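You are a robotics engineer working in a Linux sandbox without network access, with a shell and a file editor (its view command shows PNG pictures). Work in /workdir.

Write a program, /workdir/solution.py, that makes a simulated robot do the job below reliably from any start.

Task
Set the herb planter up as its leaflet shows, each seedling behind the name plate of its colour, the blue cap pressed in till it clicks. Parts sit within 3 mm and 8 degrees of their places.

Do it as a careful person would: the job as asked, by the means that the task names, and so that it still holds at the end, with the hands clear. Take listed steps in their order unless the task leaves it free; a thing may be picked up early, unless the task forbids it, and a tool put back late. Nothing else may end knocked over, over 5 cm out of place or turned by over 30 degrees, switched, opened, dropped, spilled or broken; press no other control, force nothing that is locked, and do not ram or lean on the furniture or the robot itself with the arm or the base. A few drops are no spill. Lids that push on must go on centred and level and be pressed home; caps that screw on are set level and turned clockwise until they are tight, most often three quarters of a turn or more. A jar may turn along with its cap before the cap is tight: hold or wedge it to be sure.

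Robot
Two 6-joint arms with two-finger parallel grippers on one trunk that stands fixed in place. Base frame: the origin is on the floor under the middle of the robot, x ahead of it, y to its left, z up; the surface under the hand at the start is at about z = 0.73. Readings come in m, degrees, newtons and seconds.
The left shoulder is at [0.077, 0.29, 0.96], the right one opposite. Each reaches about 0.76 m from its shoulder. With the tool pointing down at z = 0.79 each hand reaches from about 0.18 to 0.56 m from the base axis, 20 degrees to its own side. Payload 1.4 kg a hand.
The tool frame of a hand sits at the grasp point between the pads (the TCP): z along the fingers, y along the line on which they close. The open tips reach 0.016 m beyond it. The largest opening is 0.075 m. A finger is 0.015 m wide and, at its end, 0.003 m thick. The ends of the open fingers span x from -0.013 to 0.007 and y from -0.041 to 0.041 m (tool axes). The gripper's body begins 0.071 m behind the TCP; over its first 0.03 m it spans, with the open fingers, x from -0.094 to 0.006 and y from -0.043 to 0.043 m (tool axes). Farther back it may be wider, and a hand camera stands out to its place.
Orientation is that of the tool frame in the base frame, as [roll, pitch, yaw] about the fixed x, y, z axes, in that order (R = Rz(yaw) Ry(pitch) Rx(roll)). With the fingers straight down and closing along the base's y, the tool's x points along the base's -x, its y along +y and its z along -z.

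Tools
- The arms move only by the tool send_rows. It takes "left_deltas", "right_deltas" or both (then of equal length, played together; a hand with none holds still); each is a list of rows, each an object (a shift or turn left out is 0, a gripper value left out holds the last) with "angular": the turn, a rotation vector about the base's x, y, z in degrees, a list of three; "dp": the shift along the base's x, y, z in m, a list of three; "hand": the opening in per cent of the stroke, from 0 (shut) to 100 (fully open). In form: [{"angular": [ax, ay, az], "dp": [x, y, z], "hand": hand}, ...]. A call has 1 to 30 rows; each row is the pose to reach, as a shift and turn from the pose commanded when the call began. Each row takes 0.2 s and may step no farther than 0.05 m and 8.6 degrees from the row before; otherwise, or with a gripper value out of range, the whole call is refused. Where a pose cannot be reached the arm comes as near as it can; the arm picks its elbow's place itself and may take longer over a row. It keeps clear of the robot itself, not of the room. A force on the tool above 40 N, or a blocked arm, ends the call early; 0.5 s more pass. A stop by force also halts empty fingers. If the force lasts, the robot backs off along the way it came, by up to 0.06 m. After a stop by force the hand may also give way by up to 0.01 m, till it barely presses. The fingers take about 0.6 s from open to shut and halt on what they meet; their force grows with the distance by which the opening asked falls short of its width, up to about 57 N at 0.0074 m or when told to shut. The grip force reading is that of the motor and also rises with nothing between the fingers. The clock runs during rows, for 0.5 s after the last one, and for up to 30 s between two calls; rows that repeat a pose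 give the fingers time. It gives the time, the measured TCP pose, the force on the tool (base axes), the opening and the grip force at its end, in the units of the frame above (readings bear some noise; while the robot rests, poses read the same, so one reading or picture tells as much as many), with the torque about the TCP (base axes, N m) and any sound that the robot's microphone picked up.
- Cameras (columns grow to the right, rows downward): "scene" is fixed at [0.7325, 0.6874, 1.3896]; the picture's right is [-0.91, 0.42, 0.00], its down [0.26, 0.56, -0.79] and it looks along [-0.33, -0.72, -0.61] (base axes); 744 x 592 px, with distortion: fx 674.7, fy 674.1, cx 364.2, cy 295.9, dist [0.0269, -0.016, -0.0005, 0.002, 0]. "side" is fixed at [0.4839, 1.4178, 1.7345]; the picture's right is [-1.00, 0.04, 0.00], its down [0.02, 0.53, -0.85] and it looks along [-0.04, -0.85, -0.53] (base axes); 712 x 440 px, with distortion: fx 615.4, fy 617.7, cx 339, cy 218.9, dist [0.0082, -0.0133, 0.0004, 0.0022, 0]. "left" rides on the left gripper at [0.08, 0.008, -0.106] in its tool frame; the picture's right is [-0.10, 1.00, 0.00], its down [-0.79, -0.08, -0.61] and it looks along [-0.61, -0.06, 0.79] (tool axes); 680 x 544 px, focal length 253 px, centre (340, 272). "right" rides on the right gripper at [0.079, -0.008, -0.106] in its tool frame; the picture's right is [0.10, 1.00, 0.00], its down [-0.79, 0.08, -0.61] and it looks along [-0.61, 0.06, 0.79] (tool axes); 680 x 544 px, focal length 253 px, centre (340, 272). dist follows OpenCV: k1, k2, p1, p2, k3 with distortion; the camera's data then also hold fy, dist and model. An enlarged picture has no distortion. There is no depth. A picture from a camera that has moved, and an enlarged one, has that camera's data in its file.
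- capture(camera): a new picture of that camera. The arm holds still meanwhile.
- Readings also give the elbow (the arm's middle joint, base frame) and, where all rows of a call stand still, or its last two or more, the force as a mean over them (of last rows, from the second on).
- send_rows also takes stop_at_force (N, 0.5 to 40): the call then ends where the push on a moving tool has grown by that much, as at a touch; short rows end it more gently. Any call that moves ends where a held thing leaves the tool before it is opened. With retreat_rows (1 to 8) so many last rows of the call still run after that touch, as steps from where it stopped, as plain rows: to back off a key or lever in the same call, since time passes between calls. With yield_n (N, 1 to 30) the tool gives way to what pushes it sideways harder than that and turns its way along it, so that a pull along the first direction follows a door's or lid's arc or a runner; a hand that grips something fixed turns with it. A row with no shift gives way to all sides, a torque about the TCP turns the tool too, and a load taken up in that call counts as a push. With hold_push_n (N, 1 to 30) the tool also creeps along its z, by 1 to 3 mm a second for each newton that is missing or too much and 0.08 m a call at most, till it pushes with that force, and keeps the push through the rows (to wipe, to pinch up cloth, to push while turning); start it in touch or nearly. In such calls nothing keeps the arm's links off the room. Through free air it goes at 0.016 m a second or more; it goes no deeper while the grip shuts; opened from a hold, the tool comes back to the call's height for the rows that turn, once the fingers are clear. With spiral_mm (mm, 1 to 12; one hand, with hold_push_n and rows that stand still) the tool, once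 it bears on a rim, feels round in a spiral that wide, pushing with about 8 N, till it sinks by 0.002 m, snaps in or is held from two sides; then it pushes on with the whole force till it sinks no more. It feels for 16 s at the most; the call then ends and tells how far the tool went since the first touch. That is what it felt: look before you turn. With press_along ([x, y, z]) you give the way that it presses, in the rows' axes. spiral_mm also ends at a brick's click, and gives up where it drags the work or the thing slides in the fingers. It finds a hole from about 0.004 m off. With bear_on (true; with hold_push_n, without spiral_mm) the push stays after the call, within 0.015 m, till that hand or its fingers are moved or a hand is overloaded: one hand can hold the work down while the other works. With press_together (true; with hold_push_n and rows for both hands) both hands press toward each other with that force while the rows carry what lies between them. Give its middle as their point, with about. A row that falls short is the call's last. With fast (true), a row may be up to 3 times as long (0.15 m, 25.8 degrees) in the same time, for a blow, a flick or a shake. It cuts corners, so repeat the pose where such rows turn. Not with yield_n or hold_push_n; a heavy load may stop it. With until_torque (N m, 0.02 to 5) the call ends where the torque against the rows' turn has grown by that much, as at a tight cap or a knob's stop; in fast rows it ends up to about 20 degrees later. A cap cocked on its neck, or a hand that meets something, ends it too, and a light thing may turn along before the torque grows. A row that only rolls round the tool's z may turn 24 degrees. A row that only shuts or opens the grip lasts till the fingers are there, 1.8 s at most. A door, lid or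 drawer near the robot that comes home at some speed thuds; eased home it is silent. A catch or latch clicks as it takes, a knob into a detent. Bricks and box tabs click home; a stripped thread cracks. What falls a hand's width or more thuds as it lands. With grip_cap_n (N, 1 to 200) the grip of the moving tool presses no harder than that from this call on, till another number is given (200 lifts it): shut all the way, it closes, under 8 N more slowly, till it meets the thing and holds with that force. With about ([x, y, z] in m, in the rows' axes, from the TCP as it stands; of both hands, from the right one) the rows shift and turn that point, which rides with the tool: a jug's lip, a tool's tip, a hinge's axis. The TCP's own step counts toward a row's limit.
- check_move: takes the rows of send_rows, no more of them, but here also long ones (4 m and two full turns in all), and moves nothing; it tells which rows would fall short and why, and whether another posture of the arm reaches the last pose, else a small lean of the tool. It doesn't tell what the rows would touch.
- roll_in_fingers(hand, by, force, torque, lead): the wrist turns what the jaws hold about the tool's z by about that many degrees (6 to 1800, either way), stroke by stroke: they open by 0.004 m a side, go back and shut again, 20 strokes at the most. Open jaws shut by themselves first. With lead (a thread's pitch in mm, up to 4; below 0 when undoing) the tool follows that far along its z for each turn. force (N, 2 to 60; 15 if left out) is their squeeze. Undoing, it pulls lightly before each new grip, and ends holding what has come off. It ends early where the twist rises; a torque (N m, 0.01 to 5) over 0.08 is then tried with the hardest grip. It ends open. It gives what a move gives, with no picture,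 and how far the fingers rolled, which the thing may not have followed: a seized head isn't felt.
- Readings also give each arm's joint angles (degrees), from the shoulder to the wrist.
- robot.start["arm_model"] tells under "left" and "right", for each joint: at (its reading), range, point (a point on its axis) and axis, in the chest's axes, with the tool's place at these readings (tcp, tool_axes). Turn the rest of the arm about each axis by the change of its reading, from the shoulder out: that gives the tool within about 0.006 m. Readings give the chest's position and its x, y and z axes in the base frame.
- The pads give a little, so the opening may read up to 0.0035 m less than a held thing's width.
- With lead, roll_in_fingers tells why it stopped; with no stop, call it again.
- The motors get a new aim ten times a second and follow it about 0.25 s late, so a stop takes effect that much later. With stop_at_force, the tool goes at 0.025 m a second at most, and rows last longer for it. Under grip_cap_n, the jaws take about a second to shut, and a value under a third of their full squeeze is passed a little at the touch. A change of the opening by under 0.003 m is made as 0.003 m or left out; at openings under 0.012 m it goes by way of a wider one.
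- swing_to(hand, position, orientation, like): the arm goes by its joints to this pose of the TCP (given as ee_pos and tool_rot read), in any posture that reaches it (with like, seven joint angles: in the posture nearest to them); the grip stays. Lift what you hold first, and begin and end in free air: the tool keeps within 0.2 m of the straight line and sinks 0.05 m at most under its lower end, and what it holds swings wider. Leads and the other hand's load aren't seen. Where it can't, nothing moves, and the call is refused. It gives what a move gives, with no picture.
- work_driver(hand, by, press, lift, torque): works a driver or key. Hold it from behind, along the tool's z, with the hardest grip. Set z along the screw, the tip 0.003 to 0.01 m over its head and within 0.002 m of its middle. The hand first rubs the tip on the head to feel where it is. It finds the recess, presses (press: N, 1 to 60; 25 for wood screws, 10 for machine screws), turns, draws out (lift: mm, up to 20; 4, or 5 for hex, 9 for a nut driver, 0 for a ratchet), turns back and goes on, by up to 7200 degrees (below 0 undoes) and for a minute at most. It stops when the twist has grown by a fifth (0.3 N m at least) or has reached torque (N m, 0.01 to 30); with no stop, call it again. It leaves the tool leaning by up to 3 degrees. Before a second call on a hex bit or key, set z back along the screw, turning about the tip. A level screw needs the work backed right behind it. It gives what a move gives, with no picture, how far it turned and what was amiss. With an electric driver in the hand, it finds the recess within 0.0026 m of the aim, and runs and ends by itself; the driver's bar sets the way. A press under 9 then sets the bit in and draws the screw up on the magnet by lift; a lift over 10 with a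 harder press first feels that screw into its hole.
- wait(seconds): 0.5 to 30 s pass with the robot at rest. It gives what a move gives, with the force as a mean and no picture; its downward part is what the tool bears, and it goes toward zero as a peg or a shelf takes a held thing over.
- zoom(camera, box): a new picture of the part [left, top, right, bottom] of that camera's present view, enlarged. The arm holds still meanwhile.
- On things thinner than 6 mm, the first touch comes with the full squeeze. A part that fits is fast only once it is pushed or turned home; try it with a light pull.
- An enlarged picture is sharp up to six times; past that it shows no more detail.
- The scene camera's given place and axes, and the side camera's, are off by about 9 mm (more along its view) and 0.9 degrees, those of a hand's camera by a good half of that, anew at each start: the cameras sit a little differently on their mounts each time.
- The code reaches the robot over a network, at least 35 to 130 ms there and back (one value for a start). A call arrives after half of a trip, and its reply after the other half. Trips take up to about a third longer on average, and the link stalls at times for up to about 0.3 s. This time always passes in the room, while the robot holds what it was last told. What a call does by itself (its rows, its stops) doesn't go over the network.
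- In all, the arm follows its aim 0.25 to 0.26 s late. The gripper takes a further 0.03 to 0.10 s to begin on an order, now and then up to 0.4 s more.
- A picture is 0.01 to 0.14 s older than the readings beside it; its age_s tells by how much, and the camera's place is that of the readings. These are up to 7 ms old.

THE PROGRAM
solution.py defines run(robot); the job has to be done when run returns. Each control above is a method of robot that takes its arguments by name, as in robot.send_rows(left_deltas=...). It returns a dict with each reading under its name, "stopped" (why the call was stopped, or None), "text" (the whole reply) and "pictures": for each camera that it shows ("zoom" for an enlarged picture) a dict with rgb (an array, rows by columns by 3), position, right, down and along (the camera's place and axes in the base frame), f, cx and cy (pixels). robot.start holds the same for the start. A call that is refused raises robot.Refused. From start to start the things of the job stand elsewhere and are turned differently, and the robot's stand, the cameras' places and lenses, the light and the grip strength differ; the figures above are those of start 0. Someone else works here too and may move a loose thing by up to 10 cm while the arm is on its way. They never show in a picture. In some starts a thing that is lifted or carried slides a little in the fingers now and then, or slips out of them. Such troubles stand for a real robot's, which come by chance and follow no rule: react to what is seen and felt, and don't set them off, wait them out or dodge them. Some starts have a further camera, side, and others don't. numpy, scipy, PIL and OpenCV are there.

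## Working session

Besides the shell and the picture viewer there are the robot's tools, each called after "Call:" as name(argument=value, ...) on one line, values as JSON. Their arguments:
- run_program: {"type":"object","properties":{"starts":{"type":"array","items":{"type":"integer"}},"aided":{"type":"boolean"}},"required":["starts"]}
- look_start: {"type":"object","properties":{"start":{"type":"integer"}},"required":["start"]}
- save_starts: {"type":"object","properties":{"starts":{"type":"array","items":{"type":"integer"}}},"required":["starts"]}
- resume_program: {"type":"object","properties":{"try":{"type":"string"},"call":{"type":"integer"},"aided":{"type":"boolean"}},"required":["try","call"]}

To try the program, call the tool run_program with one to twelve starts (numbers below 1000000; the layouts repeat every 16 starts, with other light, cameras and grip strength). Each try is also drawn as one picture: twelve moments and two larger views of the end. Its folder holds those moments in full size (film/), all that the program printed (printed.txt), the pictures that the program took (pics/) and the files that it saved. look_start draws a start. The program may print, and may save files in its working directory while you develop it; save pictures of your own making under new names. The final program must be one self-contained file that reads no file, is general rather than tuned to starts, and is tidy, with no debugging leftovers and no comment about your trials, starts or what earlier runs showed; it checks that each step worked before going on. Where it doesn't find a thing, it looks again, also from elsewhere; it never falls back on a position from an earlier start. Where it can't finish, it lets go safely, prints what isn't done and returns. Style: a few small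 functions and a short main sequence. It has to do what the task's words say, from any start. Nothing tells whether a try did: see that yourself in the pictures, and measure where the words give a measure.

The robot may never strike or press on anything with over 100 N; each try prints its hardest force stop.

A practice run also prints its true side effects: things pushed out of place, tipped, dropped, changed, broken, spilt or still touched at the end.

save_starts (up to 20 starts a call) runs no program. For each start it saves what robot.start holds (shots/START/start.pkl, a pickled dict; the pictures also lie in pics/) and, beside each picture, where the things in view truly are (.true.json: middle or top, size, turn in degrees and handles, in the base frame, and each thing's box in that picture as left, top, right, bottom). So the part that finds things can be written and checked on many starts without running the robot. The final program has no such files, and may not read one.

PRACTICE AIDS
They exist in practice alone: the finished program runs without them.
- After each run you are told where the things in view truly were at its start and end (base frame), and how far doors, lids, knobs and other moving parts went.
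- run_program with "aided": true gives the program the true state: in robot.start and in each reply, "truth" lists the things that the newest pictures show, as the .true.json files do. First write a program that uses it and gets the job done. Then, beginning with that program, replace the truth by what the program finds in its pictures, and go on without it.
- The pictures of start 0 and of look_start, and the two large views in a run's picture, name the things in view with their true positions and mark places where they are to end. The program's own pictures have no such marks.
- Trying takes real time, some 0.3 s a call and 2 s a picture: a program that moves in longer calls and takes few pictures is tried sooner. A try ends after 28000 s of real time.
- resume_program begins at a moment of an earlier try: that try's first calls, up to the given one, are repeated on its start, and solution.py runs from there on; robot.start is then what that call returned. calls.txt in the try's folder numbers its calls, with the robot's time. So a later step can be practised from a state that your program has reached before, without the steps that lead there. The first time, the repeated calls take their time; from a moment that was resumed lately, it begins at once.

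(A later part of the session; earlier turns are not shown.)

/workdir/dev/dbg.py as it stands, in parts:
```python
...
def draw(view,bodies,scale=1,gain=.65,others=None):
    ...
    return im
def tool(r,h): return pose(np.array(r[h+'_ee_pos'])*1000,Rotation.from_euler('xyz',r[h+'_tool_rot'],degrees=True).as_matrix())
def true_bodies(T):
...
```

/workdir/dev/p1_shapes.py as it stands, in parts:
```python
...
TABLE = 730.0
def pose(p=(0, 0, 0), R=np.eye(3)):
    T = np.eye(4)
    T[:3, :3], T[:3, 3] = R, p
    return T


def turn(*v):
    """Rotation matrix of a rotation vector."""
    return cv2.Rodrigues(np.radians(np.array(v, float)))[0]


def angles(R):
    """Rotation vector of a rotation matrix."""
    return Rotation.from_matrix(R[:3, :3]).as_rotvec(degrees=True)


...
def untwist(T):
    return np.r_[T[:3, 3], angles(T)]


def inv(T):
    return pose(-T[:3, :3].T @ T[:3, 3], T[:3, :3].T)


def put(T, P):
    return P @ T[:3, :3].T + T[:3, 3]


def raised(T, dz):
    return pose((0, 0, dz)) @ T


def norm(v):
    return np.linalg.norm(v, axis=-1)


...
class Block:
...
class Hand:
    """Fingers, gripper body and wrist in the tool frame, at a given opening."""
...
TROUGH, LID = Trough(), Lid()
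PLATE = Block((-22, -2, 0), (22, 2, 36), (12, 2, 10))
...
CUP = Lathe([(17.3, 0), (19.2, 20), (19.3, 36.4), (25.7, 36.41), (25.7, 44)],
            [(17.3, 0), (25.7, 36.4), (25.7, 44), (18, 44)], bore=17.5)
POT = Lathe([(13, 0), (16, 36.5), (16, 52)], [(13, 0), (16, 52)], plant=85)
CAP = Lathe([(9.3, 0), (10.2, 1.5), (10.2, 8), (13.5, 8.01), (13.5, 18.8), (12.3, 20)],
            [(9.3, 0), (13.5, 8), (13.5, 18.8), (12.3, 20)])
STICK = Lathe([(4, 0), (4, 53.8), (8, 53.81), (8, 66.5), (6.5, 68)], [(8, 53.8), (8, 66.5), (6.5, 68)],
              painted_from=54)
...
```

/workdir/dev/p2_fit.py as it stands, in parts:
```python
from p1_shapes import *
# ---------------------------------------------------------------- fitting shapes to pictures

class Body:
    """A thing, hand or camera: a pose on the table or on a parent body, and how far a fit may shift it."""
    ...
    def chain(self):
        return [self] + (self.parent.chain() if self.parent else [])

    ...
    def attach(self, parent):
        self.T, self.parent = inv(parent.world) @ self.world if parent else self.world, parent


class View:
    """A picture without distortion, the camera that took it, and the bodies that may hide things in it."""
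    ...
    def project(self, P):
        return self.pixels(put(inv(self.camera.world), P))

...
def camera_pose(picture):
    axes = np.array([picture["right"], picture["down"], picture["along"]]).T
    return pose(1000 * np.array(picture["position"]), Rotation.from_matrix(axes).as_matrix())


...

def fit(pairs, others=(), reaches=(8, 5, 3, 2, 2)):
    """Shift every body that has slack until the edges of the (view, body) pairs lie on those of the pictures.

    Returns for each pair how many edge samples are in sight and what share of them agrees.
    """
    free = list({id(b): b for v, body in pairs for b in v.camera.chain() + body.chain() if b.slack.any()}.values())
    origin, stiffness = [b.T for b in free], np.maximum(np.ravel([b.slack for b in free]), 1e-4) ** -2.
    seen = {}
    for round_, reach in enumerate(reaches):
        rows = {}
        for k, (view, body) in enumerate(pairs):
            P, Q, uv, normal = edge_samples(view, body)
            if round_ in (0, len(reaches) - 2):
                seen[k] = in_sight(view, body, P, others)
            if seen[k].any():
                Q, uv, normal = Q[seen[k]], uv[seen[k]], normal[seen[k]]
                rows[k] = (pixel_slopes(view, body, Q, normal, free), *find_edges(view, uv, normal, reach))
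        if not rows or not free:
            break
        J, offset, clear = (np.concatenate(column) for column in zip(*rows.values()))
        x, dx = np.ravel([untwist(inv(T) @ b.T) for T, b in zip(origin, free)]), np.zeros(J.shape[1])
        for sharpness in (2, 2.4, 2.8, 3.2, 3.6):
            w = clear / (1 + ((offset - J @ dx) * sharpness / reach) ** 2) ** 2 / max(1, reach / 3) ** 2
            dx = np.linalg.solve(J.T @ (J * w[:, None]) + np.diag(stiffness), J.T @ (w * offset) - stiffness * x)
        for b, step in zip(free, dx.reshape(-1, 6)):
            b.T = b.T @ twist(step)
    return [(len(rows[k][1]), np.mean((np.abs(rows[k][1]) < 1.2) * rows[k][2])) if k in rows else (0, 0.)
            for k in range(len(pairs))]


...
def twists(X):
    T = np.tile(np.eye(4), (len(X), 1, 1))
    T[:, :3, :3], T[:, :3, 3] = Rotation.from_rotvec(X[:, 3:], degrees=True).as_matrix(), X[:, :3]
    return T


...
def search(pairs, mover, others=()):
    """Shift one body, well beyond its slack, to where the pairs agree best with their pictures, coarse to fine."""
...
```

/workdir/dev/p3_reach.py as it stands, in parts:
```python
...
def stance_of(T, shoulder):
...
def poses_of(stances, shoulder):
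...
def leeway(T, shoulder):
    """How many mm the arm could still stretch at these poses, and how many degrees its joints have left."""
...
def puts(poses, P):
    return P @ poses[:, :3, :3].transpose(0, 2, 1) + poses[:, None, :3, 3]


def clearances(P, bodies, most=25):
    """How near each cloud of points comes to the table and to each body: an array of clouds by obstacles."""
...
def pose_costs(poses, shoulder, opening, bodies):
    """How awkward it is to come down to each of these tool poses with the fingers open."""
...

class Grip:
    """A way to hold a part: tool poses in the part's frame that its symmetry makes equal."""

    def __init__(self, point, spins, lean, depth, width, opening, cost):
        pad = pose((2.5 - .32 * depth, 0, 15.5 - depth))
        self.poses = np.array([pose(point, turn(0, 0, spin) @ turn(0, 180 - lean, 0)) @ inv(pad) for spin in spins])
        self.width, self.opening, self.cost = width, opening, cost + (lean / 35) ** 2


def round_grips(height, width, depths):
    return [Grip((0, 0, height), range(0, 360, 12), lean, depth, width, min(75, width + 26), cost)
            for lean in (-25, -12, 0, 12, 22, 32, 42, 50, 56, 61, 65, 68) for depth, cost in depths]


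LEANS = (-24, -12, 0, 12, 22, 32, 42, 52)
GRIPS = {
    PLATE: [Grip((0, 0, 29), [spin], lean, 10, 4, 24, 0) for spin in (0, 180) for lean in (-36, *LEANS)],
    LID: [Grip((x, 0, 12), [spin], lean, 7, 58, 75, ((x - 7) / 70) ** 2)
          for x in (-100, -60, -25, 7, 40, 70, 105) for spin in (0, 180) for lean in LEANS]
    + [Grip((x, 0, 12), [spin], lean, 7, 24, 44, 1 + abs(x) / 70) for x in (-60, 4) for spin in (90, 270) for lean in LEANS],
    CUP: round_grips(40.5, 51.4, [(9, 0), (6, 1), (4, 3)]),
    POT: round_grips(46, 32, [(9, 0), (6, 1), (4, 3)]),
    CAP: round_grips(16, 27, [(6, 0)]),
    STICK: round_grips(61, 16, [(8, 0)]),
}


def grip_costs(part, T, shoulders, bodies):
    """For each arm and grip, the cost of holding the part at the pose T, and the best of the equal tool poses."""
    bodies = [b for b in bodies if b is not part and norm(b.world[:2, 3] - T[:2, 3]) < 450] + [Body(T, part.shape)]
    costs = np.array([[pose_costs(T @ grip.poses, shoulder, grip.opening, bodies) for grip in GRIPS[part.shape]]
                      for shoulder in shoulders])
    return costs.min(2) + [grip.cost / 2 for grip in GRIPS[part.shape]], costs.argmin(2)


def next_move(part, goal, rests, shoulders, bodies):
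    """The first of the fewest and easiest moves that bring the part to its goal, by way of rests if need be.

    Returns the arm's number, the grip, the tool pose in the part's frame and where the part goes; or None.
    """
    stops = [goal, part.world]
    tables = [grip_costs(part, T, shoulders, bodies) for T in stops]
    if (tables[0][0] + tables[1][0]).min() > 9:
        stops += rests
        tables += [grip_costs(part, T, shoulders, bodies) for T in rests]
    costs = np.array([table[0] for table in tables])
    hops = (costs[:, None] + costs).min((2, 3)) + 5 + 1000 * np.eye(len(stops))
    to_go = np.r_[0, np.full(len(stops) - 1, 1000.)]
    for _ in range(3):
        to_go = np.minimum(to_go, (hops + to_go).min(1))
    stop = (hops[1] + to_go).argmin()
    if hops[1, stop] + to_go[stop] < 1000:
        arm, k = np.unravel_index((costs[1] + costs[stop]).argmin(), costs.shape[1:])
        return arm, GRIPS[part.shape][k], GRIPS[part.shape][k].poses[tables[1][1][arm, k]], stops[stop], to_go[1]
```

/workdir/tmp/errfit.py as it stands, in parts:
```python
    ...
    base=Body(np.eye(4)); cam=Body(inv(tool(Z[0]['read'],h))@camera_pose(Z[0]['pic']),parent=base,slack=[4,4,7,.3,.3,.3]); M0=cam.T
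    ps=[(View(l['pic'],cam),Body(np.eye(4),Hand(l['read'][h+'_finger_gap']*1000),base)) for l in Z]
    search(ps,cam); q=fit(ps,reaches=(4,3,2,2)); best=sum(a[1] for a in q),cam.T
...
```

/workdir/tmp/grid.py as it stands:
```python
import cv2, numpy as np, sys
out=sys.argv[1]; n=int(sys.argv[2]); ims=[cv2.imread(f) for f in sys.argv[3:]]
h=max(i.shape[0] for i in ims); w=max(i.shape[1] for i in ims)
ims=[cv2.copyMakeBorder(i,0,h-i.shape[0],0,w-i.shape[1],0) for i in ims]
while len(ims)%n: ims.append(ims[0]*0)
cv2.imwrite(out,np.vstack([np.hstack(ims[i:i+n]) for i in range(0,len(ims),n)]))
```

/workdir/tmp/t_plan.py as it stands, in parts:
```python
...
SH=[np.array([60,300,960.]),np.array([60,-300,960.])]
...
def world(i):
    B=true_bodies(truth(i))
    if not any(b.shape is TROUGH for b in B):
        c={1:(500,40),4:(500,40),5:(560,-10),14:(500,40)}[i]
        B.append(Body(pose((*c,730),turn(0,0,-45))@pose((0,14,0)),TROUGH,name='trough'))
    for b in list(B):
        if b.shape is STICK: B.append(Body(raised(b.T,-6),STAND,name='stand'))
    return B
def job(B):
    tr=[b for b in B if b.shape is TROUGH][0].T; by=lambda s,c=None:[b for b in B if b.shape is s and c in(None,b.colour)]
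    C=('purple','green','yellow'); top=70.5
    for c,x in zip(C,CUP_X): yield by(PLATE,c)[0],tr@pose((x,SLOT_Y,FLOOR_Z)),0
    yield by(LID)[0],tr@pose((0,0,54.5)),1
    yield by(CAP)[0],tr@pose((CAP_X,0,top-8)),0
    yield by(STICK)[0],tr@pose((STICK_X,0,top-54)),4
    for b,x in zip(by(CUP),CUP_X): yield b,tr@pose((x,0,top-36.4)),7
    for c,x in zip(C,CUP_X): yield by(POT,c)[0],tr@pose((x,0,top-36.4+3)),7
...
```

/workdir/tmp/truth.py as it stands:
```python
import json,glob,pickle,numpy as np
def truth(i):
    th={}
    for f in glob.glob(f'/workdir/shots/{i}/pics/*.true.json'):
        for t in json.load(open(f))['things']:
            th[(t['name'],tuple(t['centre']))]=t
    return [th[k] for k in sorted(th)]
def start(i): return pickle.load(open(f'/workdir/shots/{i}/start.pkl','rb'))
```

```bash
cd /workdir; cat > dev/p4_arm.py <<'E'
from p3_reach import *
# ---------------------------------------------------------------- moving and looking with an arm


class Trouble(Exception):
    """A step did not work out."""


def blend(A, B, n=12):
    """Poses along the straight way from A to B."""
    s = np.linspace(0, 1, n)[:, None]
    path = twists(np.c_[A[:3, 3] + s * (B - A)[:3, 3], s * angles(B[:3, :3] @ A[:3, :3].T)])
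    path[:, :3, :3] = path[:, :3, :3] @ A[:3, :3]
    return path


def difference(A, B):
    """The shift and the turn, in base axes, that take the pose A to the pose B."""
    return (B[..., :3, 3] - A[:3, 3],
            Rotation.from_matrix(B[..., :3, :3] @ A[:3, :3].T).as_rotvec(degrees=True))


def paced(path, step):
    """Poses of the path, one for each row, that start and end gently and are at most a step apart."""
    gaps = [max(norm(shift) / step, norm(spin) / 7) for shift, spin in map(difference, path, path[1:])]
    way, picked, at = np.r_[0, np.cumsum(gaps)] + np.arange(len(path)) * 1e-9, [], 0
    while at < way[-1] - 1e-6 or not picked:
        at = min(way[-1], at + min(1, .3 + .6 * at, .15 + .5 * (way[-1] - at)))
        k = min(np.interp(at, way, range(len(path))), len(path) - 1.000001)
        picked.append(blend(path[int(k)], path[int(k) + 1], 101)[round(100 * (k % 1))])
    return np.array(picked)


class Arm:
    """One arm. Its hand's pose follows the motors' readings and is set right by each look at the table."""

    def __init__(self, robot, side, things):
        self.robot, self.side, self.things, self.held = robot, side, things, None
        self.shoulder = np.array([60, 300 if side == "left" else -300, 960.])
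        self.read = self.reading(robot.start)
        self.hand = Body(self.read, Hand(75), slack=(6, 6, 6, 2, 2, 2))
        self.camera = Body(inv(self.read) @ camera_pose(robot.start["pictures"][side]), parent=self.hand)

    def reading(self, reply):
        R = Rotation.from_euler("xyz", reply[self.side + "_tool_rot"], degrees=True).as_matrix()
        return pose(1000 * np.array(reply[self.side + "_ee_pos"]), R)

    def send(self, poses, opening=None, **options):
        """Play these tool poses as the rows of one call."""
        rows = [{"dp": list(shift / 1000), "angular": list(spin)} for shift, spin in zip(*difference(self.hand.T, np.array(poses)))]
        if opening is not None:
            rows = [{**row, "hand": float(np.clip(opening / .75, 0, 100))} for row in rows]
        reply = self.robot.send_rows(**{self.side + "_deltas": rows}, **options)
        shift, spin = difference(self.read, self.reading(reply))
        self.hand.T = pose(self.hand.T[:3, 3] + shift, turn(*spin) @ self.hand.T[:3, :3])
        self.read, self.gap = self.reading(reply), 1000 * reply[self.side + "_finger_gap"]
        self.hand.shape = Hand(self.gap)
        return reply

    def follow(self, path, step=35, **options):
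        poses = paced(path, step)
        for rows in np.array_split(poses, (len(poses) + 29) // 30):
            reply = self.send(rows, **options)
            if reply["stopped"]:
                break
        return reply

    def move(self, T, step=15, **options):
        return self.follow(blend(self.hand.T, T), step, **options)

    def settle(self, T, within=1, tries=3):
        """Move to the pose, and again while the soft joints leave the hand off it."""
        for _ in range(tries):
            shift, spin = difference(self.hand.T, T)
            if norm(shift) < within and norm(spin) < within:
                return True
            self.move(T)

    def fingers(self, opening, **options):
        return self.send([self.hand.T] * 2, opening, **options)

    def route(self, T, bodies):
        """The lowest clear way up, round the trunk and down to the pose."""
        ends = stance_of(np.array([self.hand.T, T]), self.shoulder)
        points = np.vstack([self.hand.shape.skin] + ([put(self.held.T, self.held.shape.skin)] if self.held else []))
        best = None
        for height in np.arange(ends[:, 2].min(), TABLE + 300, 15):
            tops = np.array([np.r_[end[:2], max(height, end[2]), end[3:]] for end in ends])
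            stances = np.vstack([np.linspace(a, b, n, endpoint=False) for a, b, n in
                                 ((ends[0], tops[0], 6), (*tops, 40), (tops[1], ends[1], 6))])
            for _ in range(4):
                stances[1:, 1] -= np.clip(2 - leeway(poses_of(stances[1:], self.shoulder), self.shoulder)[0], 0, None)
            path = np.vstack([poses_of(stances, self.shoulder), [T]])
            room = clearances(puts(path[6:47], points), [b for b in bodies if b is not self.held]).min()
            if not best or room > best[0] + 1:
                best = room, path
            if room > 18:
                break
        return best[1]

    def travel(self, T, bodies, **options):
        if self.follow(self.route(T, bodies), **options)["stopped"]:
            raise Trouble("the arm was stopped on its way")

    def view(self, box=None, white=None):
        reply = self.robot.zoom(camera=self.side, box=box) if box else self.robot.capture(camera=self.side)
        return View(reply["pictures"]["zoom" if box else self.side], self.camera, [self.hand], white)

    def calibrate(self):
        """Find how the camera really sits on its mount, from the fingers' edges at two openings."""
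        pairs, mount = [], Body(self.camera.T, slack=(3, 3, 6, .4, .4, .4))
        for opening in (26, 75):
            self.fingers(opening)
            view = self.view([240., 190., 440., 350.])
            view.camera, view.hiders = mount, []
            pairs.append((view, Body(np.eye(4), self.hand.shape)))
        search(pairs, mount)
        fit(pairs)
        self.camera.T = mount.T

    def look(self, subjects=(), focus=None, span=170):
        """Take pictures, set the hand's pose right and refit the subjects. Returns how well each of them fits."""
        views = [self.view()]
        if focus is not None:
            views.append(self.view(box_round(views[0], focus, span), views[0].white))
        standing = [b for b in self.things if self.hand not in b.chain()]
        search([(views[0], b) for b in standing], self.hand, self.things)
        fit([(views[0], b) for b in standing], self.things, (4, 3, 2), [self.hand])
        for body in subjects:
            search([(view, body) for view in views], body, self.things)
        pairs = [(view, b) for view in views for b in self.things]
        scores = fit(pairs, self.things, (4, 3, 2, 2), [self.hand, *subjects])
        self.views = views
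        return {b: scores[len(pairs) - len(self.things) + k] for k, b in enumerate(self.things)}


def box_round(view, point, span):
    """A box of the picture's shape, inside it, that shows so many mm round the point."""
    depth = max(put(inv(view.camera.world), point)[2], 30)
    half = view.size / 2 * np.clip(span * view.f / depth / view.size[0], 1 / 6, 1)
    middle = np.clip(view.project(point) + .5, half, view.size - half)
    return [float(v) for v in (*(middle - half), *(middle + half))]
E
python - <<'E'
s=open('/workdir/dev/p2_fit.py').read()
s=s.replace('''def fit(pairs, others=(), reaches=(8, 5, 3, 2, 2)):
    """Shift every body that has slack until the edges of the (view, body) pairs lie on those of the pictures.

    Returns for each pair how many edge samples are in sight and what share of them agrees.
''','''def fit(pairs, others=(), reaches=(8, 5, 3, 2, 2), kept=None):
    """Shift every body that has slack until the edges of the (view, body) pairs lie on those of the pictures.

    If some are named as kept, the rest go back to where they were.
    Returns for each pair how many edge samples are in sight and what share of them agrees.
''')
s=s.replace('''    return [(len(rows[k][1])''','''    for b, T in zip(free, origin):
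        b.T = b.T if kept is None or b in kept else T
    return [(len(rows[k][1])''')
open('/workdir/dev/p2_fit.py','w').write(s)
s=open('/workdir/dev/p3_reach.py').read()
a=s.index('class Grip:'); b=s.index('def grip_costs')
s=s[:a]+'''class Grip:
    """A way to hold a part: tool poses in the part's frame that its symmetry makes equal.

    The fingers reach so deep past the point (x, 0), and their tips come down to the height `low`.
    """

    def __init__(self, x, low, spins, lean, depth, width, cost=0):
        T = pose(R=turn(0, 180 - lean, 0)) @ pose((.32 * depth - 2.5, 0, depth - 15.5))
        T = raised(T, low - put(T, Hand(0).fingers)[:, 2].min())
        self.poses = np.array([pose((x, 0, 0), turn(0, 0, spin)) @ T for spin in spins])
        self.width, self.opening, self.cost = width, min(75, width + 24), cost + (lean / 35) ** 2


def round_grips(width, *kinds):
    return [Grip(0, low, range(0, 360, 12), lean, depth, width, cost) for low, depth, cost, leans in kinds for lean in leans]


LEANS, STEEP = (-24, -12, 0, 10, 18, 25, 31, 36, 41, 46, 51), (51, 55, 58, 61, 63, 65, 67)
GRIPS = {
    PLATE: [Grip(0, 18, [spin], lean, 10, 4) for spin in (0, 180) for lean in (-36, *LEANS)],
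    LID: [Grip(x, 4, [spin], lean, 7, 58, ((x - 7) / 70) ** 2)
          for x in (-100, -60, -25, 7, 40, 70, 105) for spin in (0, 180) for lean in LEANS]
    + [Grip(x, 4, [spin], lean, 7, 22, 1 + (x / 55) ** 2) for x in (-124, -60, 4) for spin in (90, 270) for lean in LEANS],
    CUP: round_grips(51.4, (32, 9, 0, LEANS + STEEP), (34, 6, 1.5, STEEP), (36, 4, 4, STEEP)),
    POT: round_grips(32, (37, 9, 0, LEANS + STEEP), (40, 6, 1.5, STEEP), (43, 4, 4, STEEP)),
    CAP: round_grips(27, (10, 6, 0, LEANS)),
    STICK: round_grips(16, (54, 7, 0, LEANS)),
}


'''+s[b:]
s=s.replace('''def grip_costs(part, T, shoulders, bodies):''','''def grip_costs(part, T, shoulders, bodies, final=False):''')
s=s.replace('''    costs = np.array([[pose_costs(T @ grip.poses, shoulder, grip.opening, bodies) for grip in GRIPS[part.shape]]
                      for shoulder in shoulders])''','''    costs = np.array([[pose_costs(T @ grip.poses, shoulder, grip.width + 12 if final else grip.opening, bodies)
                       for grip in GRIPS[part.shape]] for shoulder in shoulders])''')
s=s.replace("tables = [grip_costs(part, T, shoulders, bodies) for T in stops]","tables = [grip_costs(part, T, shoulders, bodies, T is goal) for T in stops]")
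open('/workdir/dev/p3_reach.py','w').write(s)
E
sed -i 's/tr@pose((STICK_X,0,top-54)),4/tr@pose((STICK_X,0,top-54)),12/' tmp/t_plan.py
python tmp/t_plan.py
```

```text
0 L10(1) L0(0) R18(0) | R10b4(5) | FAIL R0(0) | L25(2) L36(3) L58(8) | L25(2) R18(2) R10(1) 4
1 L18(0) L10(0) L18(1) | L46w40(13)>L25b-60 | R36(3) R36(2) | L-24(2) L10(1) L25(1) | R36(2) R58(4) R31(2) 7
2 L10(1) L0(0) R18(0) | R18w7(1) | R-24(4) R0(0) | L31(2) L55(4) L58(7) | L25(2) R18(2) R10(1) 4
3 L31(1) L10(0) L25(1) | L18w-25(1) | R36(3) R41(2) | L10(1) L18(1) L58(5) | R51(5) R63(15) R36(2) 4
4 L25(1) L10(1) L18(1) | L10b-124(8) | R36(3) R36(2) | L0(1) L10(1) L25(1) | R41(3) R61(6) R41(3) 4
5 R18(3) L25(1) L36(3) | L41b-60(8) | R41(3) R46(2) | L18(1) L31(2) L41(3) | R46(5) FAIL R36(2) 5
6 L10(1) L0(0) R18(0) | R10w40(1) | FAIL R0(0) | R31(2) L41(3) L61(10) | L31(2) R18(2) R10(1) 4
7 L0(0) L0(0) R0(0) | R31b-60(16)>R10w40 | R10(2) R0(0) | L0(1) L10(1) L25(2) | R31(2) R25(2) R10(1) 8
8 R0(0) R0(0) R0(0) | L36b4(4) | R0(2) R0(0) | L18(1) L31(2) R31(2) | R18(1) R18(1) R0(1) 4
9 L0(0) L0(1) L10(0) | L10b4(3) | R25(2) R31(1) | L-24(2) L10(1) L25(1) | L41(3) R41(3) R25(2) 4
10 L25(1) L10(0) L25(1) | L41w40(13)>L25b-60 | R36(3) R41(2) | L10(1) L18(1) L31(2) | R46(5) FAIL R36(2) 7
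11 L18(0) L0(0) L18(0) | L10b4(6) | R36(3) L36(1) | L-24(2) L-12(2) L18(1) | R41(3) R61(8) R36(2) 3
12 L10(0) R-12(2) L10(0) | L10b4(3) | R25(2) R31(1) | L-24(2) L0(1) L18(1) | L36(3) R36(2) R25(2) 4
13 L10(1) L0(0) R18(0) | R25w7(8)>R0w40 | R0(2) R0(0) | L25(2) L51(4) FAIL | L31(2) R18(2) R10(1) 8
14 L18(0) L10(0) L18(1) | L25w40(11)>L25b-60 | R36(3) R36(2) | L0(1) L10(1) L25(1) | R46(4) FAIL R31(2) 8
15 L0(1) L0(1) R18(0) | R18w40(1) | R-12(7) R0(0) | L25(2) L25(2) FAIL | L31(2) R18(2) R10(1) 4
```

```bash
cd /workdir
cat > dev/lab.py <<'E'
import sys,os,pickle,time
sys.path.insert(0,'/workdir/tmp')
from p4_arm import *
import dbg
np.set_printoptions(suppress=True,precision=1,linewidth=160)
TRUNK=Body(np.eye(4),Block((0,-420,700),(175,420,880)))
def truth_things(robot):
    from truth import truth
    start=int(os.getcwd().split('start')[-1].split('_')[0])
    B=dbg.true_bodies(truth(start%16))
    for b in list(B):
        if b.shape is STICK: B.append(Body(raised(b.T,-6),STAND,name='stand'))
    for b in B:
        b.slack=np.array([2,2,0,0,0,0. if isinstance(b.shape,Lathe) else 1.5])
    return B
N=[0]
def snap(arm,tag=''):
    N[0]+=1
    ims=[dbg.draw(v,arm.things+[arm.hand],others=arm.things) for v in arm.views]
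    cv2.imwrite(f'o{N[0]:03d}_{tag}.png',np.hstack(ims))
def park(arm,B):
    s=1 if arm.side=='left' else -1
    arm.travel(poses_of(np.array([[25.*s,300,1000,170,0,0]]),arm.shoulder)[0],B)
def pick(arm,part,grip,G,B,force=25):
    arm.travel(raised(part.world@G,50),B,opening=grip.opening)
    for dz in (50,18,0):
        arm.settle(raised(part.world@G,dz),2 if dz else 1)
        h=arm.hand.T.copy(); p=part.T.copy()
        s=arm.look([part],part.world@G@np.r_[0,0,0,1.] if 0 else (part.world@G)[:3,3])
        print('  pick',dz,s[part][0],round(s[part][1],2),'hand corr',np.r_[difference(h,arm.hand.T)],'part',untwist(inv(p)@part.T),'err',np.r_[difference(part.world@G,arm.hand.T)])
    snap(arm,'pick')
    arm.settle(part.world@G,1.5)
    r=arm.fingers(0,grip_cap_n=force)
    print('  gap',arm.gap,r[arm.side+'_grasp_force'])
    part.attach(arm.hand); arm.held=part
    axis=np.abs(G[:3,1])
    part.slack=np.r_[2.5-1.5*axis,1+3*axis] 
    if isinstance(part.shape,Lathe): part.slack=np.array([2,2,2,3,3,0.])
    arm.move(raised(arm.hand.T,45))
    p=part.T.copy(); s=arm.look([part],arm.hand.T[:3,3]); snap(arm,'held')
    print('  held',s[part],untwist(inv(p)@part.T),'vs plan',untwist(G@part.T))
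def aim(arm,goal):
    part=arm.held
    if isinstance(part.shape,Lathe):
        R=goal[:3,:3].T@part.world[:3,:3]; goal=goal@pose(R=turn(0,0,np.degrees(np.arctan2(R[1,0]-R[0,1],R[0,0]+R[1,1]))))
    return goal@inv(part.T)
E
cat > dev/exp.py <<'E'
from lab import *
def run(robot):
    B=truth_things(robot); by=lambda s,c=None:[b for b in B if b.shape is s and c in(None,b.colour)]
    arms=[Arm(robot,s,B) for s in ('left','right')]; SH=[a.shoulder for a in arms]; O=B+[TRUNK]
    for a in arms: a.calibrate(); print(a.camera.T[:3,3])
    for a in arms: park(a,O)
    tr=by(TROUGH)[0]
    for c,x in zip(('purple','green','yellow'),CUP_X):
        part=by(PLATE,c)[0]; goal=lambda dz=0: tr.world@pose((x,SLOT_Y,FLOOR_Z+dz))
        k,grip,G,stop,cost=next_move(part,goal(),[],SH,O); arm=arms[k]; print(c,arm.side,cost)
        pick(arm,part,grip,G,O)
        arm.travel(aim(arm,goal(35)),O)
        for dz in (35,16,13,13,13,13):
            arm.settle(aim(arm,goal(dz)),.4,1)
            e0=untwist(inv(goal(dz))@part.world)
            s=arm.look([part,tr],goal(12)[:3,3],110); e=untwist(inv(goal(dz))@part.world)
            print('  place',dz,np.round([s[part][1],s[tr][1]],2),'pred',e0,'seen',e)
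            if dz==13 and abs(e[0])<.5 and abs(e[1])<.4 and abs(e[5])<.6: break
        snap(arm,'over')
        r=arm.move(raised(arm.hand.T,-10),3,stop_at_force=10); print('  down',r['stopped'],r[arm.side+'_wrist_force'],r.get('sound'),'pred',untwist(inv(goal())@part.world))
        s=arm.look([part,tr],goal(12)[:3,3],110); e=untwist(inv(goal())@part.world); print('  seen',e); snap(arm,'in')
        if e[2]>7:
            r=arm.send([arm.hand.T]*3,hold_push_n=5,spiral_mm=3,press_along=[0,0,-1]); print(r['text'][:400],'pred',untwist(inv(goal())@part.world))
            s=arm.look([part,tr],goal(12)[:3,3],110); e=untwist(inv(goal())@part.world); print('  seen',e); snap(arm,'spiral')
        arm.fingers(16); part.attach(None); arm.held=None; part.T=goal(); part.slack=np.array([1,1,1,2,1,1.])
        arm.move(raised(arm.hand.T,45)); s=arm.look([part,tr],goal(12)[:3,3],110); print('  after',s[part],untwist(inv(goal())@part.world)); snap(arm,'after')
        park(arm,O)
E
```

```text
(no output)
```

Call:
run_program(starts=[8])

```text
start 8: the program ran to its end; ended at 174 s after 156 calls; force stops 0; side effects: none; picture: runs/010_start8/film.png
truly, at the start (base frame, m): planter lid middle [0.622, 0.107, 0.738], turned -82.0 degrees; growing cup middle [0.515, 0.141, 0.752], turned 13.0 degrees; basil seedling middle [0.449, -0.3, 0.772], turned -111.0 degrees; basil name plate middle [0.334, -0.078, 0.754], turned -79.0 degrees; growing cup middle [0.42, 0.126, 0.752], turned 52.0 degrees; chives seedling middle [0.572, -0.258, 0.772], turned 139.0 degrees; chives name plate middle [0.305, 0.069, 0.754], turned -79.0 degrees; growing cup middle [0.621, -0.174, 0.752], turned -74.0 degrees; thyme seedling middle [0.395, -0.29, 0.772],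 turned -90.0 degrees; thyme name plate middle [0.32, -0.004, 0.754], turned -79.0 degrees; dipstick middle [0.294, -0.194, 0.77], turned -87.0 degrees; filler cap middle [0.304, -0.29, 0.74], turned -75.0 degrees; dipstick block middle [0.294, -0.194, 0.744], turned -87.0 degrees; label rack middle [0.32, -0.004, 0.738], turned -79.0 degrees; plum jar middle [0.37, 0.305, 0.753], turned -108.0 degrees; planter trough middle [0.446, -0.09, 0.761], turned -90.0 degrees
truly, at the end (base frame, m): planter lid middle [0.622, 0.107, 0.738], turned -82.0 degrees; growing cup middle [0.515, 0.141, 0.752], turned 13.0 degrees; basil seedling middle [0.449, -0.3, 0.772], turned -111.0 degrees; basil name plate middle [0.4, -0.019, 0.75], turned -87.0 degrees; growing cup middle [0.42, 0.126, 0.752], turned 52.0 degrees; chives seedling middle [0.572, -0.258, 0.772], turned 139.0 degrees; chives name plate middle [0.398, -0.07, 0.766], turned -91.0 degrees; growing cup middle [0.621, -0.174, 0.752], turned -74.0 degrees; thyme seedling middle [0.395, -0.29, 0.772], turned -90.0 degrees; thyme name plate middle [0.399, -0.131, 0.761], turned -86.0 degrees; dipstick middle [0.294, -0.194, 0.77], turned -87.0 degrees; filler cap middle [0.304, -0.29, 0.74], turned -75.0 degrees; cherry jar middle [0.37, 0.39, 0.753], turned -117.0 degrees; plum jar middle [0.37, 0.305, 0.753], turned -108.0 degrees; apricot jar middle [0.455, 0.39, 0.753], turned -99.0 degrees; brown carton right bottom flap middle [0.34, 0.54, 0.734], turned to -0.0 degrees (shut 90.0, open 0.0)
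truly, parts that move: brown carton right bottom flap turns from 90 (shut) to 0 (open) degrees: -0 at the start, -0 to -0 on the way, -0 at the end
[-1.6 -1.3 -0.8  0.2 -0.1 -0. ] seen [-1.3  4.1  1.2  1.1  4.4  1.8]
  place 16 [0.8 0.4] pred [-2.7  1.8 -1.2 -0.1  1.2  1.2] seen [-1.8  1.  -4.8 -0.   0.4  1.5]
  place 13 [0.8 0.5] pred [-0.3  0.4 -1.   0.  -0.2 -0.1] seen [-3.4  0.1 -5.7  0.3  0.7 -0.2]
  place 13 [0.8 0.5] pred [ 1.  -3.1 -3.3 -0.4 -0.3 -0.4] seen [ 2.4 -4.  -4.4 -0.6 -1.2  0.3]
  place 13 [0.9 0.4] pred [ 1.5  0.1 -0.   0.  -0.6 -0. ] seen [ 0.7  0.2  1.3  0.2 -0.4 -0.1]
  place 13 [0.9 0.5] pred [ 0.6  0.6  1.8  0.2 -0.1 -0.2] seen [-0.2  0.5  2.1 -0.2  1.5 -0.6]
  down None [-0.3, 1.3, 2.3] None pred [-1.2  1.8  8.6  0.1  1.8 -0.6]
  seen [ 1.9  1.8 14.5  0.2 -1.4 -0.2]
clock: 120.4
left_ee_pos: [0.3185, 0.422, 0.9992]
left_tool_rot: [179.9, 9.9, -154.7]
left_wrist_force: [0.7, -0.1, -0.1]
left_mean force: [0.18, -0.08, 0.03]
left_wrist_torque: [0.0, 0.05, 0.0]
left_finger_gap: 0.075
left_grasp_force: 0.0
left_joint angles: [-25.2, 3.5, 0.0, 95.7, 70.9, 90.1, 0.1]
left_elbow: [0.0929, 0.315, 1.2239]
right_ee_pos: [0.397, -0.0765, 0.78]
right_tool_rot: [179.0, -5. pred [ 0.2  0.2 12.9  0.2 -2.   0.2]
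  seen [ 2.4  1.8 12.7  0.2  1.1 -0.5]
  after (70, np.float32(0.73458433)) [-0.6  1.4  1.1 -3.1 -0.3 -3.3]
yellow right 5.308202169617505
  pick 50 54 0.89 hand corr [-4.6  0.2  3.   0.1  0.2  0.2] part [ 1.5 -1.   0.  -0.   0.  -1. ] err [-2.7  2.5 53.3  0.2  0.6  1.3]
  pick 18 53 0.95 hand corr [-0.8 -1.4 -1.  -0.1 -0.2  0.1] part [ 0.4 -0.4  0.  -0.  -0.  -0.1] err [ 0.3  0.4 15.9  0.2 -0.7  0.4]
  pick 0 53 0.92 hand corr [ 1.1 -0.4 -0.5  0.2  0.1  0.1] part [ 0.6  0.6  0.  -0.   0.   0.1] err [ 0.4 -0.7 -1.5 -0.   0.3 -0.3]
  gap 3.3 23.6
  held (40, np.float32(0.97049284)) [-0.8 -0.9 -0.4  0.3 -0.1  0.1] vs plan [-0.6 -0.1 -0.7  0.3 -0.2  0. ]
  place 35 [0.9 0.6] pred [-0.1 -1.8 -0.7  0.   0.   0.1] seen [-1.   0.7 -5.2  0.4 -1.5  3.1]
  place 16 [0.8 0.5] pred [ 1.1  1.9  1.1  0.1 -0.5  1. ] seen [ 1.3  2.2  5.7  0.5 -0.   1.6]
  place 13 [0.8 0.5] pred [ 1.2 -1.5 -0.5  0.   0.  -0.1] seen [-2.1 -2.4 -2.  -0.3  2.8 -0.3]
  place 13 [0.9 0.5] pred [-4.3  2.3 -1.2  0.2  1.1 -0.4] seen [-1.1  3.2 -3.4  0.1  5.3 -0.8]
  place 13 [0.9 0.6] pred [-0.8  0.2 -0.1 -0.2 -0.1  0.2] seen [-4.8  0.3 -2.6 -0.1  1.2  0.3]
  place 13 [0.8 0.4] pred [ 0.8 -0.3 -1.4  0.1 -0.1  0. ] seen [-2.9 -0.1 -2.2 -0.1 -4.3  0. ]
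  down None [-0.8, 0.4, 6.7] None pred [-1.3 -2.3  5.5 -0.4 -4.6  0. ]
  seen [-0.2 -2.9  6.7 -0.5 -5.4  0.2]
  after (57, np.float32(0.8715054)) [ 3.2 -0.1  2.3 -0.6  0.4  1.1]
```

```bash
cd /workdir/runs/010_start8; head -c 2600 printed.txt; ls *.png; python ../../tmp/grid.py ../../tmp/a.png 1 o003_over.png o004_in.png
```

```text
[  87.6    4.6 -118.6]
[  84.7   -6.7 -110.8]
purple right 5.278342275572044
  pick 50 53 0.93 hand corr [-1.4  7.5  0.3  1.9 -2.   2.8] part [-1.2 -0.7  0.  -0.  -0.  -0.3] err [ 0.1  6.6 49.6  1.6 -2.3  3.5]
  pick 18 53 0.97 hand corr [-0.4  1.7 -2.7  0.7  0.1  0.3] part [ 1.8  0.7 -0.  -0.   0.   0.1] err [-1.5  1.4 15.   0.2  0.1 -0. ]
  pick 0 53 0.99 hand corr [ 0.9 -0.7 -0.3  0.1  0.2 -0.3] part [ 0.3  0.3 -0.  -0.  -0.   0.1] err [-0.1  0.2 -1.3  0.2  0.3 -0.5]
  gap 3.5 23.6
  held (38, np.float32(0.8647186)) [-1.9 -1.1  1.8 -1.4 -3.6  1.9] vs plan [-2.5 -1.5  3.  -1.1 -3.7  2.3]
  place 35 [0.8 0.5] pred [ 1.2 -1.8  1.1 -0.1 -0.1 -0.2] seen [-4.5 -0.2 -0.5  0.5 11.1  1.4]
  place 16 [0.8 0.4] pred [-7.4  6.9  0.6  1.   1.3  0.2] seen [-12.1   9.6  -4.    1.2   7.1  -0.5]
  place 13 [0.9 0.5] pred [-6.   9.1 -4.5  1.8  1.6  0.5] seen [-6.1  9.1 -5.3  1.9  1.2 -0.2]
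  place 13 [0.8 0.4] pred [-0.1  7.7 -3.3  2.  -0.2  0.1] seen [ 0.   8.8 -7.5  2.1 -1.1 -0. ]
  place 13 [0.7 0.5] pred [ 4.2  1.2 -2.   0.6 -1.4  0.2] seen [ 1.   8.3 -1.1  0.5  1.3 -2.5]
  place 13 [0.6 0.5] pred [ 2.4  0.4  0.6  0.2 -0.1 -0.6] seen [-0.7  7.2  3.7 -0.3  0.3 -3.7]
  down None [4.5, -2.1, 1.3] None pred [ 1.   6.8 12.7 -0.3 -0.3 -3.2]
  seen [-6.   8.7 14.6 -0.9 -5.4 -2.6]
clock: 65.2
left_ee_pos: [0.3183, 0.4219, 0.9991]
left_tool_rot: [179.9, 9.8, -154.7]
left_wrist_force: [0.7, 0.3, -0.5]
left_mean force: [0.73, 0.11, 0.16]
left_wrist_torque: [-0.01, 0.04, 0.01]
left_finger_gap: 0.075
left_grasp_force: 0.1
left_joint angles: [-25.2, 3.6, 0.0, 95.7, 71.0, 90.1, 0.1]
left_elbow: [0.093, 0.315, 1.2231]
right_ee_pos: [0.3983, -0.0173, 0.7816]
right_tool_rot: [179.0,  pred [-4.6  7.7 10.8 -2.3 -8.5  1.6]
  seen [-3.8  6.4 12.4 -2.1 -4.6  3. ]
  after (46, np.float32(0.3556951)) [-0.3 -5.1 -1.3  1.1  0.3  0.2]
green right 5.253422014795032
  pick 50 54 0.96 hand corr [-1.6  1.7  5.  -0.9 -0.1  0.3] part [-0.6 -1.2  0.  -0.   0.   0.2] err [-0.2  0.1 54.  -1.5 -0.1  0.3]
  pick 18 54 0.94 hand corr [-2.6 -0.5 -0.9  0.7 -0.3  0.3] part [ 1.4 -0.2  0.  -0.   0.   0.3] err [-2.9  1.2 15.3  0.9 -0.1 -0.4]
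  pick 0 53 0.89 hand corr [-0.1 -0.5  0.2 -0.2  0.6  0.1] part [-1.4 -0.5  0.  -0.   0.  -0.1] err [ 1.  -1.8 -0.8 -0.2  0.7  0.1]
  gap 3.3 22.7
  held (39, np.float32(0.961519)) [-0.9 -1.8  1.1 -0.4  0.3  1.2] vs plan [-2.  -1.1  1.5 -0.7  0.4  1.6]
  place 35 [0.7 0.6] pred [-1.6 -1.3 -0.8  0.2 -0.1 -0. ] seen [-1.3  4.1  1.2  1.1  4.4  1.8]
  place 16 [0.8 0.4] pred [-2.7  1.8 -1.2 -0.1  1.2  1.2] seen [-1.8  1.  -4.8 -0.   0.4  1.5]
  place 13 [0.8 0.5] pred [-0.3  film.png
o001_pick.png
o002_held.png
o003_over.png
o004_in.png
o005_spiral.png
o006_after.png
o007_pick.png
o008_held.png
o009_over.png
o010_in.png
o011_spiral.png
o012_after.png
o013_pick.png
o014_held.png
o015_over.png
o016_in.png
o017_after.png
```

View /workdir/tmp/a.png

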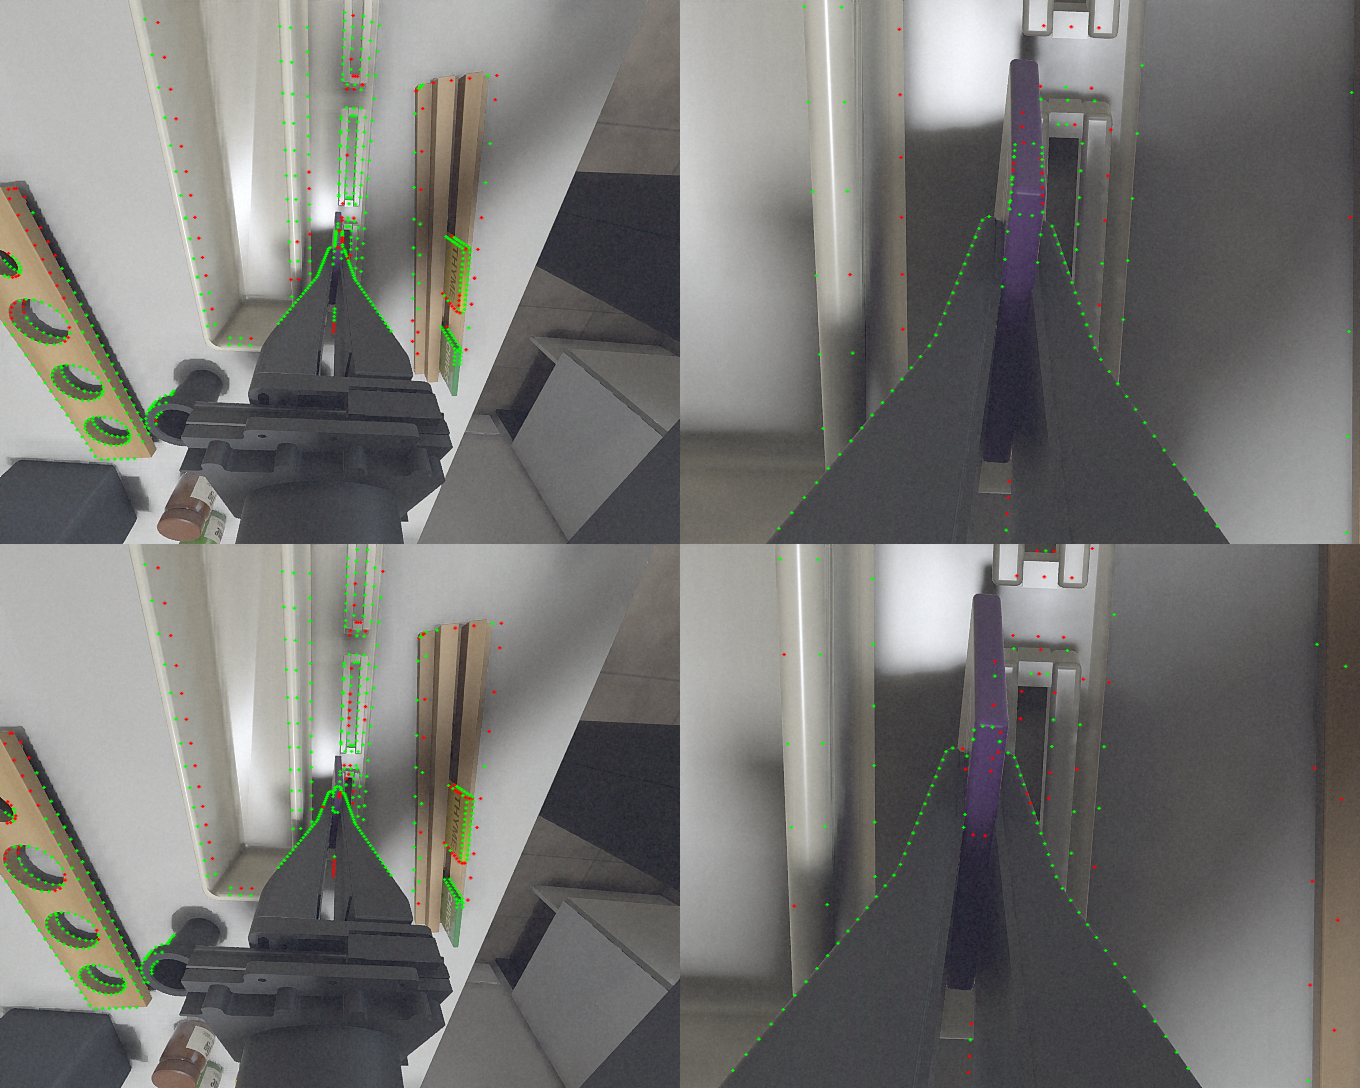

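```bash
cd /workdir; cat > dev/exp.py <<'E'
from lab import *
def run(robot):
    B=truth_things(robot); by=lambda s,c=None:[b for b in B if b.shape is s and c in(None,b.colour)]
    arms=[Arm(robot,s,B) for s in ('left','right')]; O=B+[TRUNK]
    arm=arms[1]; arm.calibrate()
    for a in arms: park(a,O)
    tr=by(TROUGH)[0]; log=[]; rng=np.random.default_rng(0)
    T0=tr.world@pose((-28,SLOT_Y-15,85),turn(0,0,180)@turn(0,172,0))
    arm.travel(T0,O); arm.look(); arm.settle(T0); arm.look()
    def rec(tag,cmds,r):
        v=arm.view()
        log.append(dict(tag=tag,cmds=cmds,read=arm.read.copy(),q=r['right_joint angles'],rgb=v.rgb,f=v.f,c=v.centre,hand=arm.hand.T.copy(),F=r['right_wrist_force']))
    def cmd(X,hold=0):
        poses=[pose(arm.hand.T[:3,3]+x[:3],turn(*x[3:])@arm.hand.T[:3,:3]) for x in X]
        return arm.send(poses+poses[-1:]*hold)
    rec('first',np.zeros((1,6)),cmd(np.zeros((1,6))))
    at=np.zeros(6)
    for k in range(40):
        new=rng.normal(size=6)*[2,2,2,.7,.7,.7]; X=np.array([.5*(new-at),new-at]); at=new
        rec('direct',X,cmd(X))
    for k in range(8):
        X=np.zeros((2,6)); rec('still',X,cmd(X))
    off=np.array([5,5,8,1.5,1.5,2.5])
    for k in range(25):
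        new=rng.normal(size=6)*[1,1,1,.4,.4,.4]; d=new-at; at=new
        X=np.array([d+off*s for s in (.6,1,1,.7,.4,.15,0)]); rec('side',X,cmd(X))
    for k in range(14):
        X=np.array([[0,0,-1,0,0,0],[0,0,-2,0,0,0.]])*(1 if k<7 else -1); rec('down',X,cmd(X))
    pickle.dump(dict(log=log,mount=arm.camera.T),open('log.pkl','wb'))
E
```

```text
(no output)
```

Call:
run_program(starts=[8])

```text
start 8: the program ran to its end; ended at 139 s after 187 calls; force stops 0; side effects: none; picture: runs/011_start8/film.png
truly, at the start (base frame, m): planter lid middle [0.622, 0.107, 0.738], turned -82.0 degrees; growing cup middle [0.515, 0.141, 0.752], turned 13.0 degrees; basil seedling middle [0.449, -0.3, 0.772], turned -111.0 degrees; basil name plate middle [0.334, -0.078, 0.754], turned -79.0 degrees; growing cup middle [0.42, 0.126, 0.752], turned 52.0 degrees; chives seedling middle [0.572, -0.258, 0.772], turned 139.0 degrees; chives name plate middle [0.305, 0.069, 0.754], turned -79.0 degrees; growing cup middle [0.621, -0.174, 0.752], turned -74.0 degrees; thyme seedling middle [0.395, -0.29, 0.772], turned -90.0 degrees; thyme name plate middle [0.32, -0.004, 0.754], turned -79.0 degrees; dipstick middle [0.294, -0.194, 0.77], turned -87.0 degrees; filler cap middle [0.304, -0.29, 0.74], turned -75.0 degrees; dipstick block middle [0.294, -0.194, 0.744], turned -87.0 degrees; label rack middle [0.32, -0.004, 0.738], turned -79.0 degrees; plum jar middle [0.37, 0.305, 0.753], turned -108.0 degrees; planter trough middle [0.446, -0.09, 0.761], turned -90.0 degrees
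truly, at the end (base frame, m): planter lid middle [0.622, 0.107, 0.738], turned -82.0 degrees; growing cup middle [0.515, 0.141, 0.752], turned 13.0 degrees; basil seedling middle [0.449, -0.3, 0.772], turned -111.0 degrees; basil name plate middle [0.334, -0.078, 0.754], turned -79.0 degrees; growing cup middle [0.42, 0.126, 0.752], turned 52.0 degrees; chives seedling middle [0.572, -0.258, 0.772], turned 139.0 degrees; chives name plate middle [0.305, 0.069, 0.754], turned -79.0 degrees; growing cup middle [0.621, -0.174, 0.752], turned -74.0 degrees; thyme seedling middle [0.395, -0.29, 0.772], turned -90.0 degrees; thyme name plate middle [0.32, -0.004, 0.754], turned -79.0 degrees; dipstick middle [0.294, -0.194, 0.77], turned -87.0 degrees; filler cap middle [0.304, -0.29, 0.74], turned -75.0 degrees; planter trough middle [0.446, -0.09, 0.761], turned -90.0 degrees; label rack middle [0.32, -0.004, 0.738], turned -79.0 degrees; dipstick block middle [0.294, -0.194, 0.744], turned -87.0 degrees; cherry jar middle [0.37, 0.39, 0.753], turned -117.0 degrees
truly, parts that move: brown carton right bottom flap turns from 90 (shut) to 0 (open) degrees: -0 at the start, -0 to -0 on the way, -0 at the end
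```

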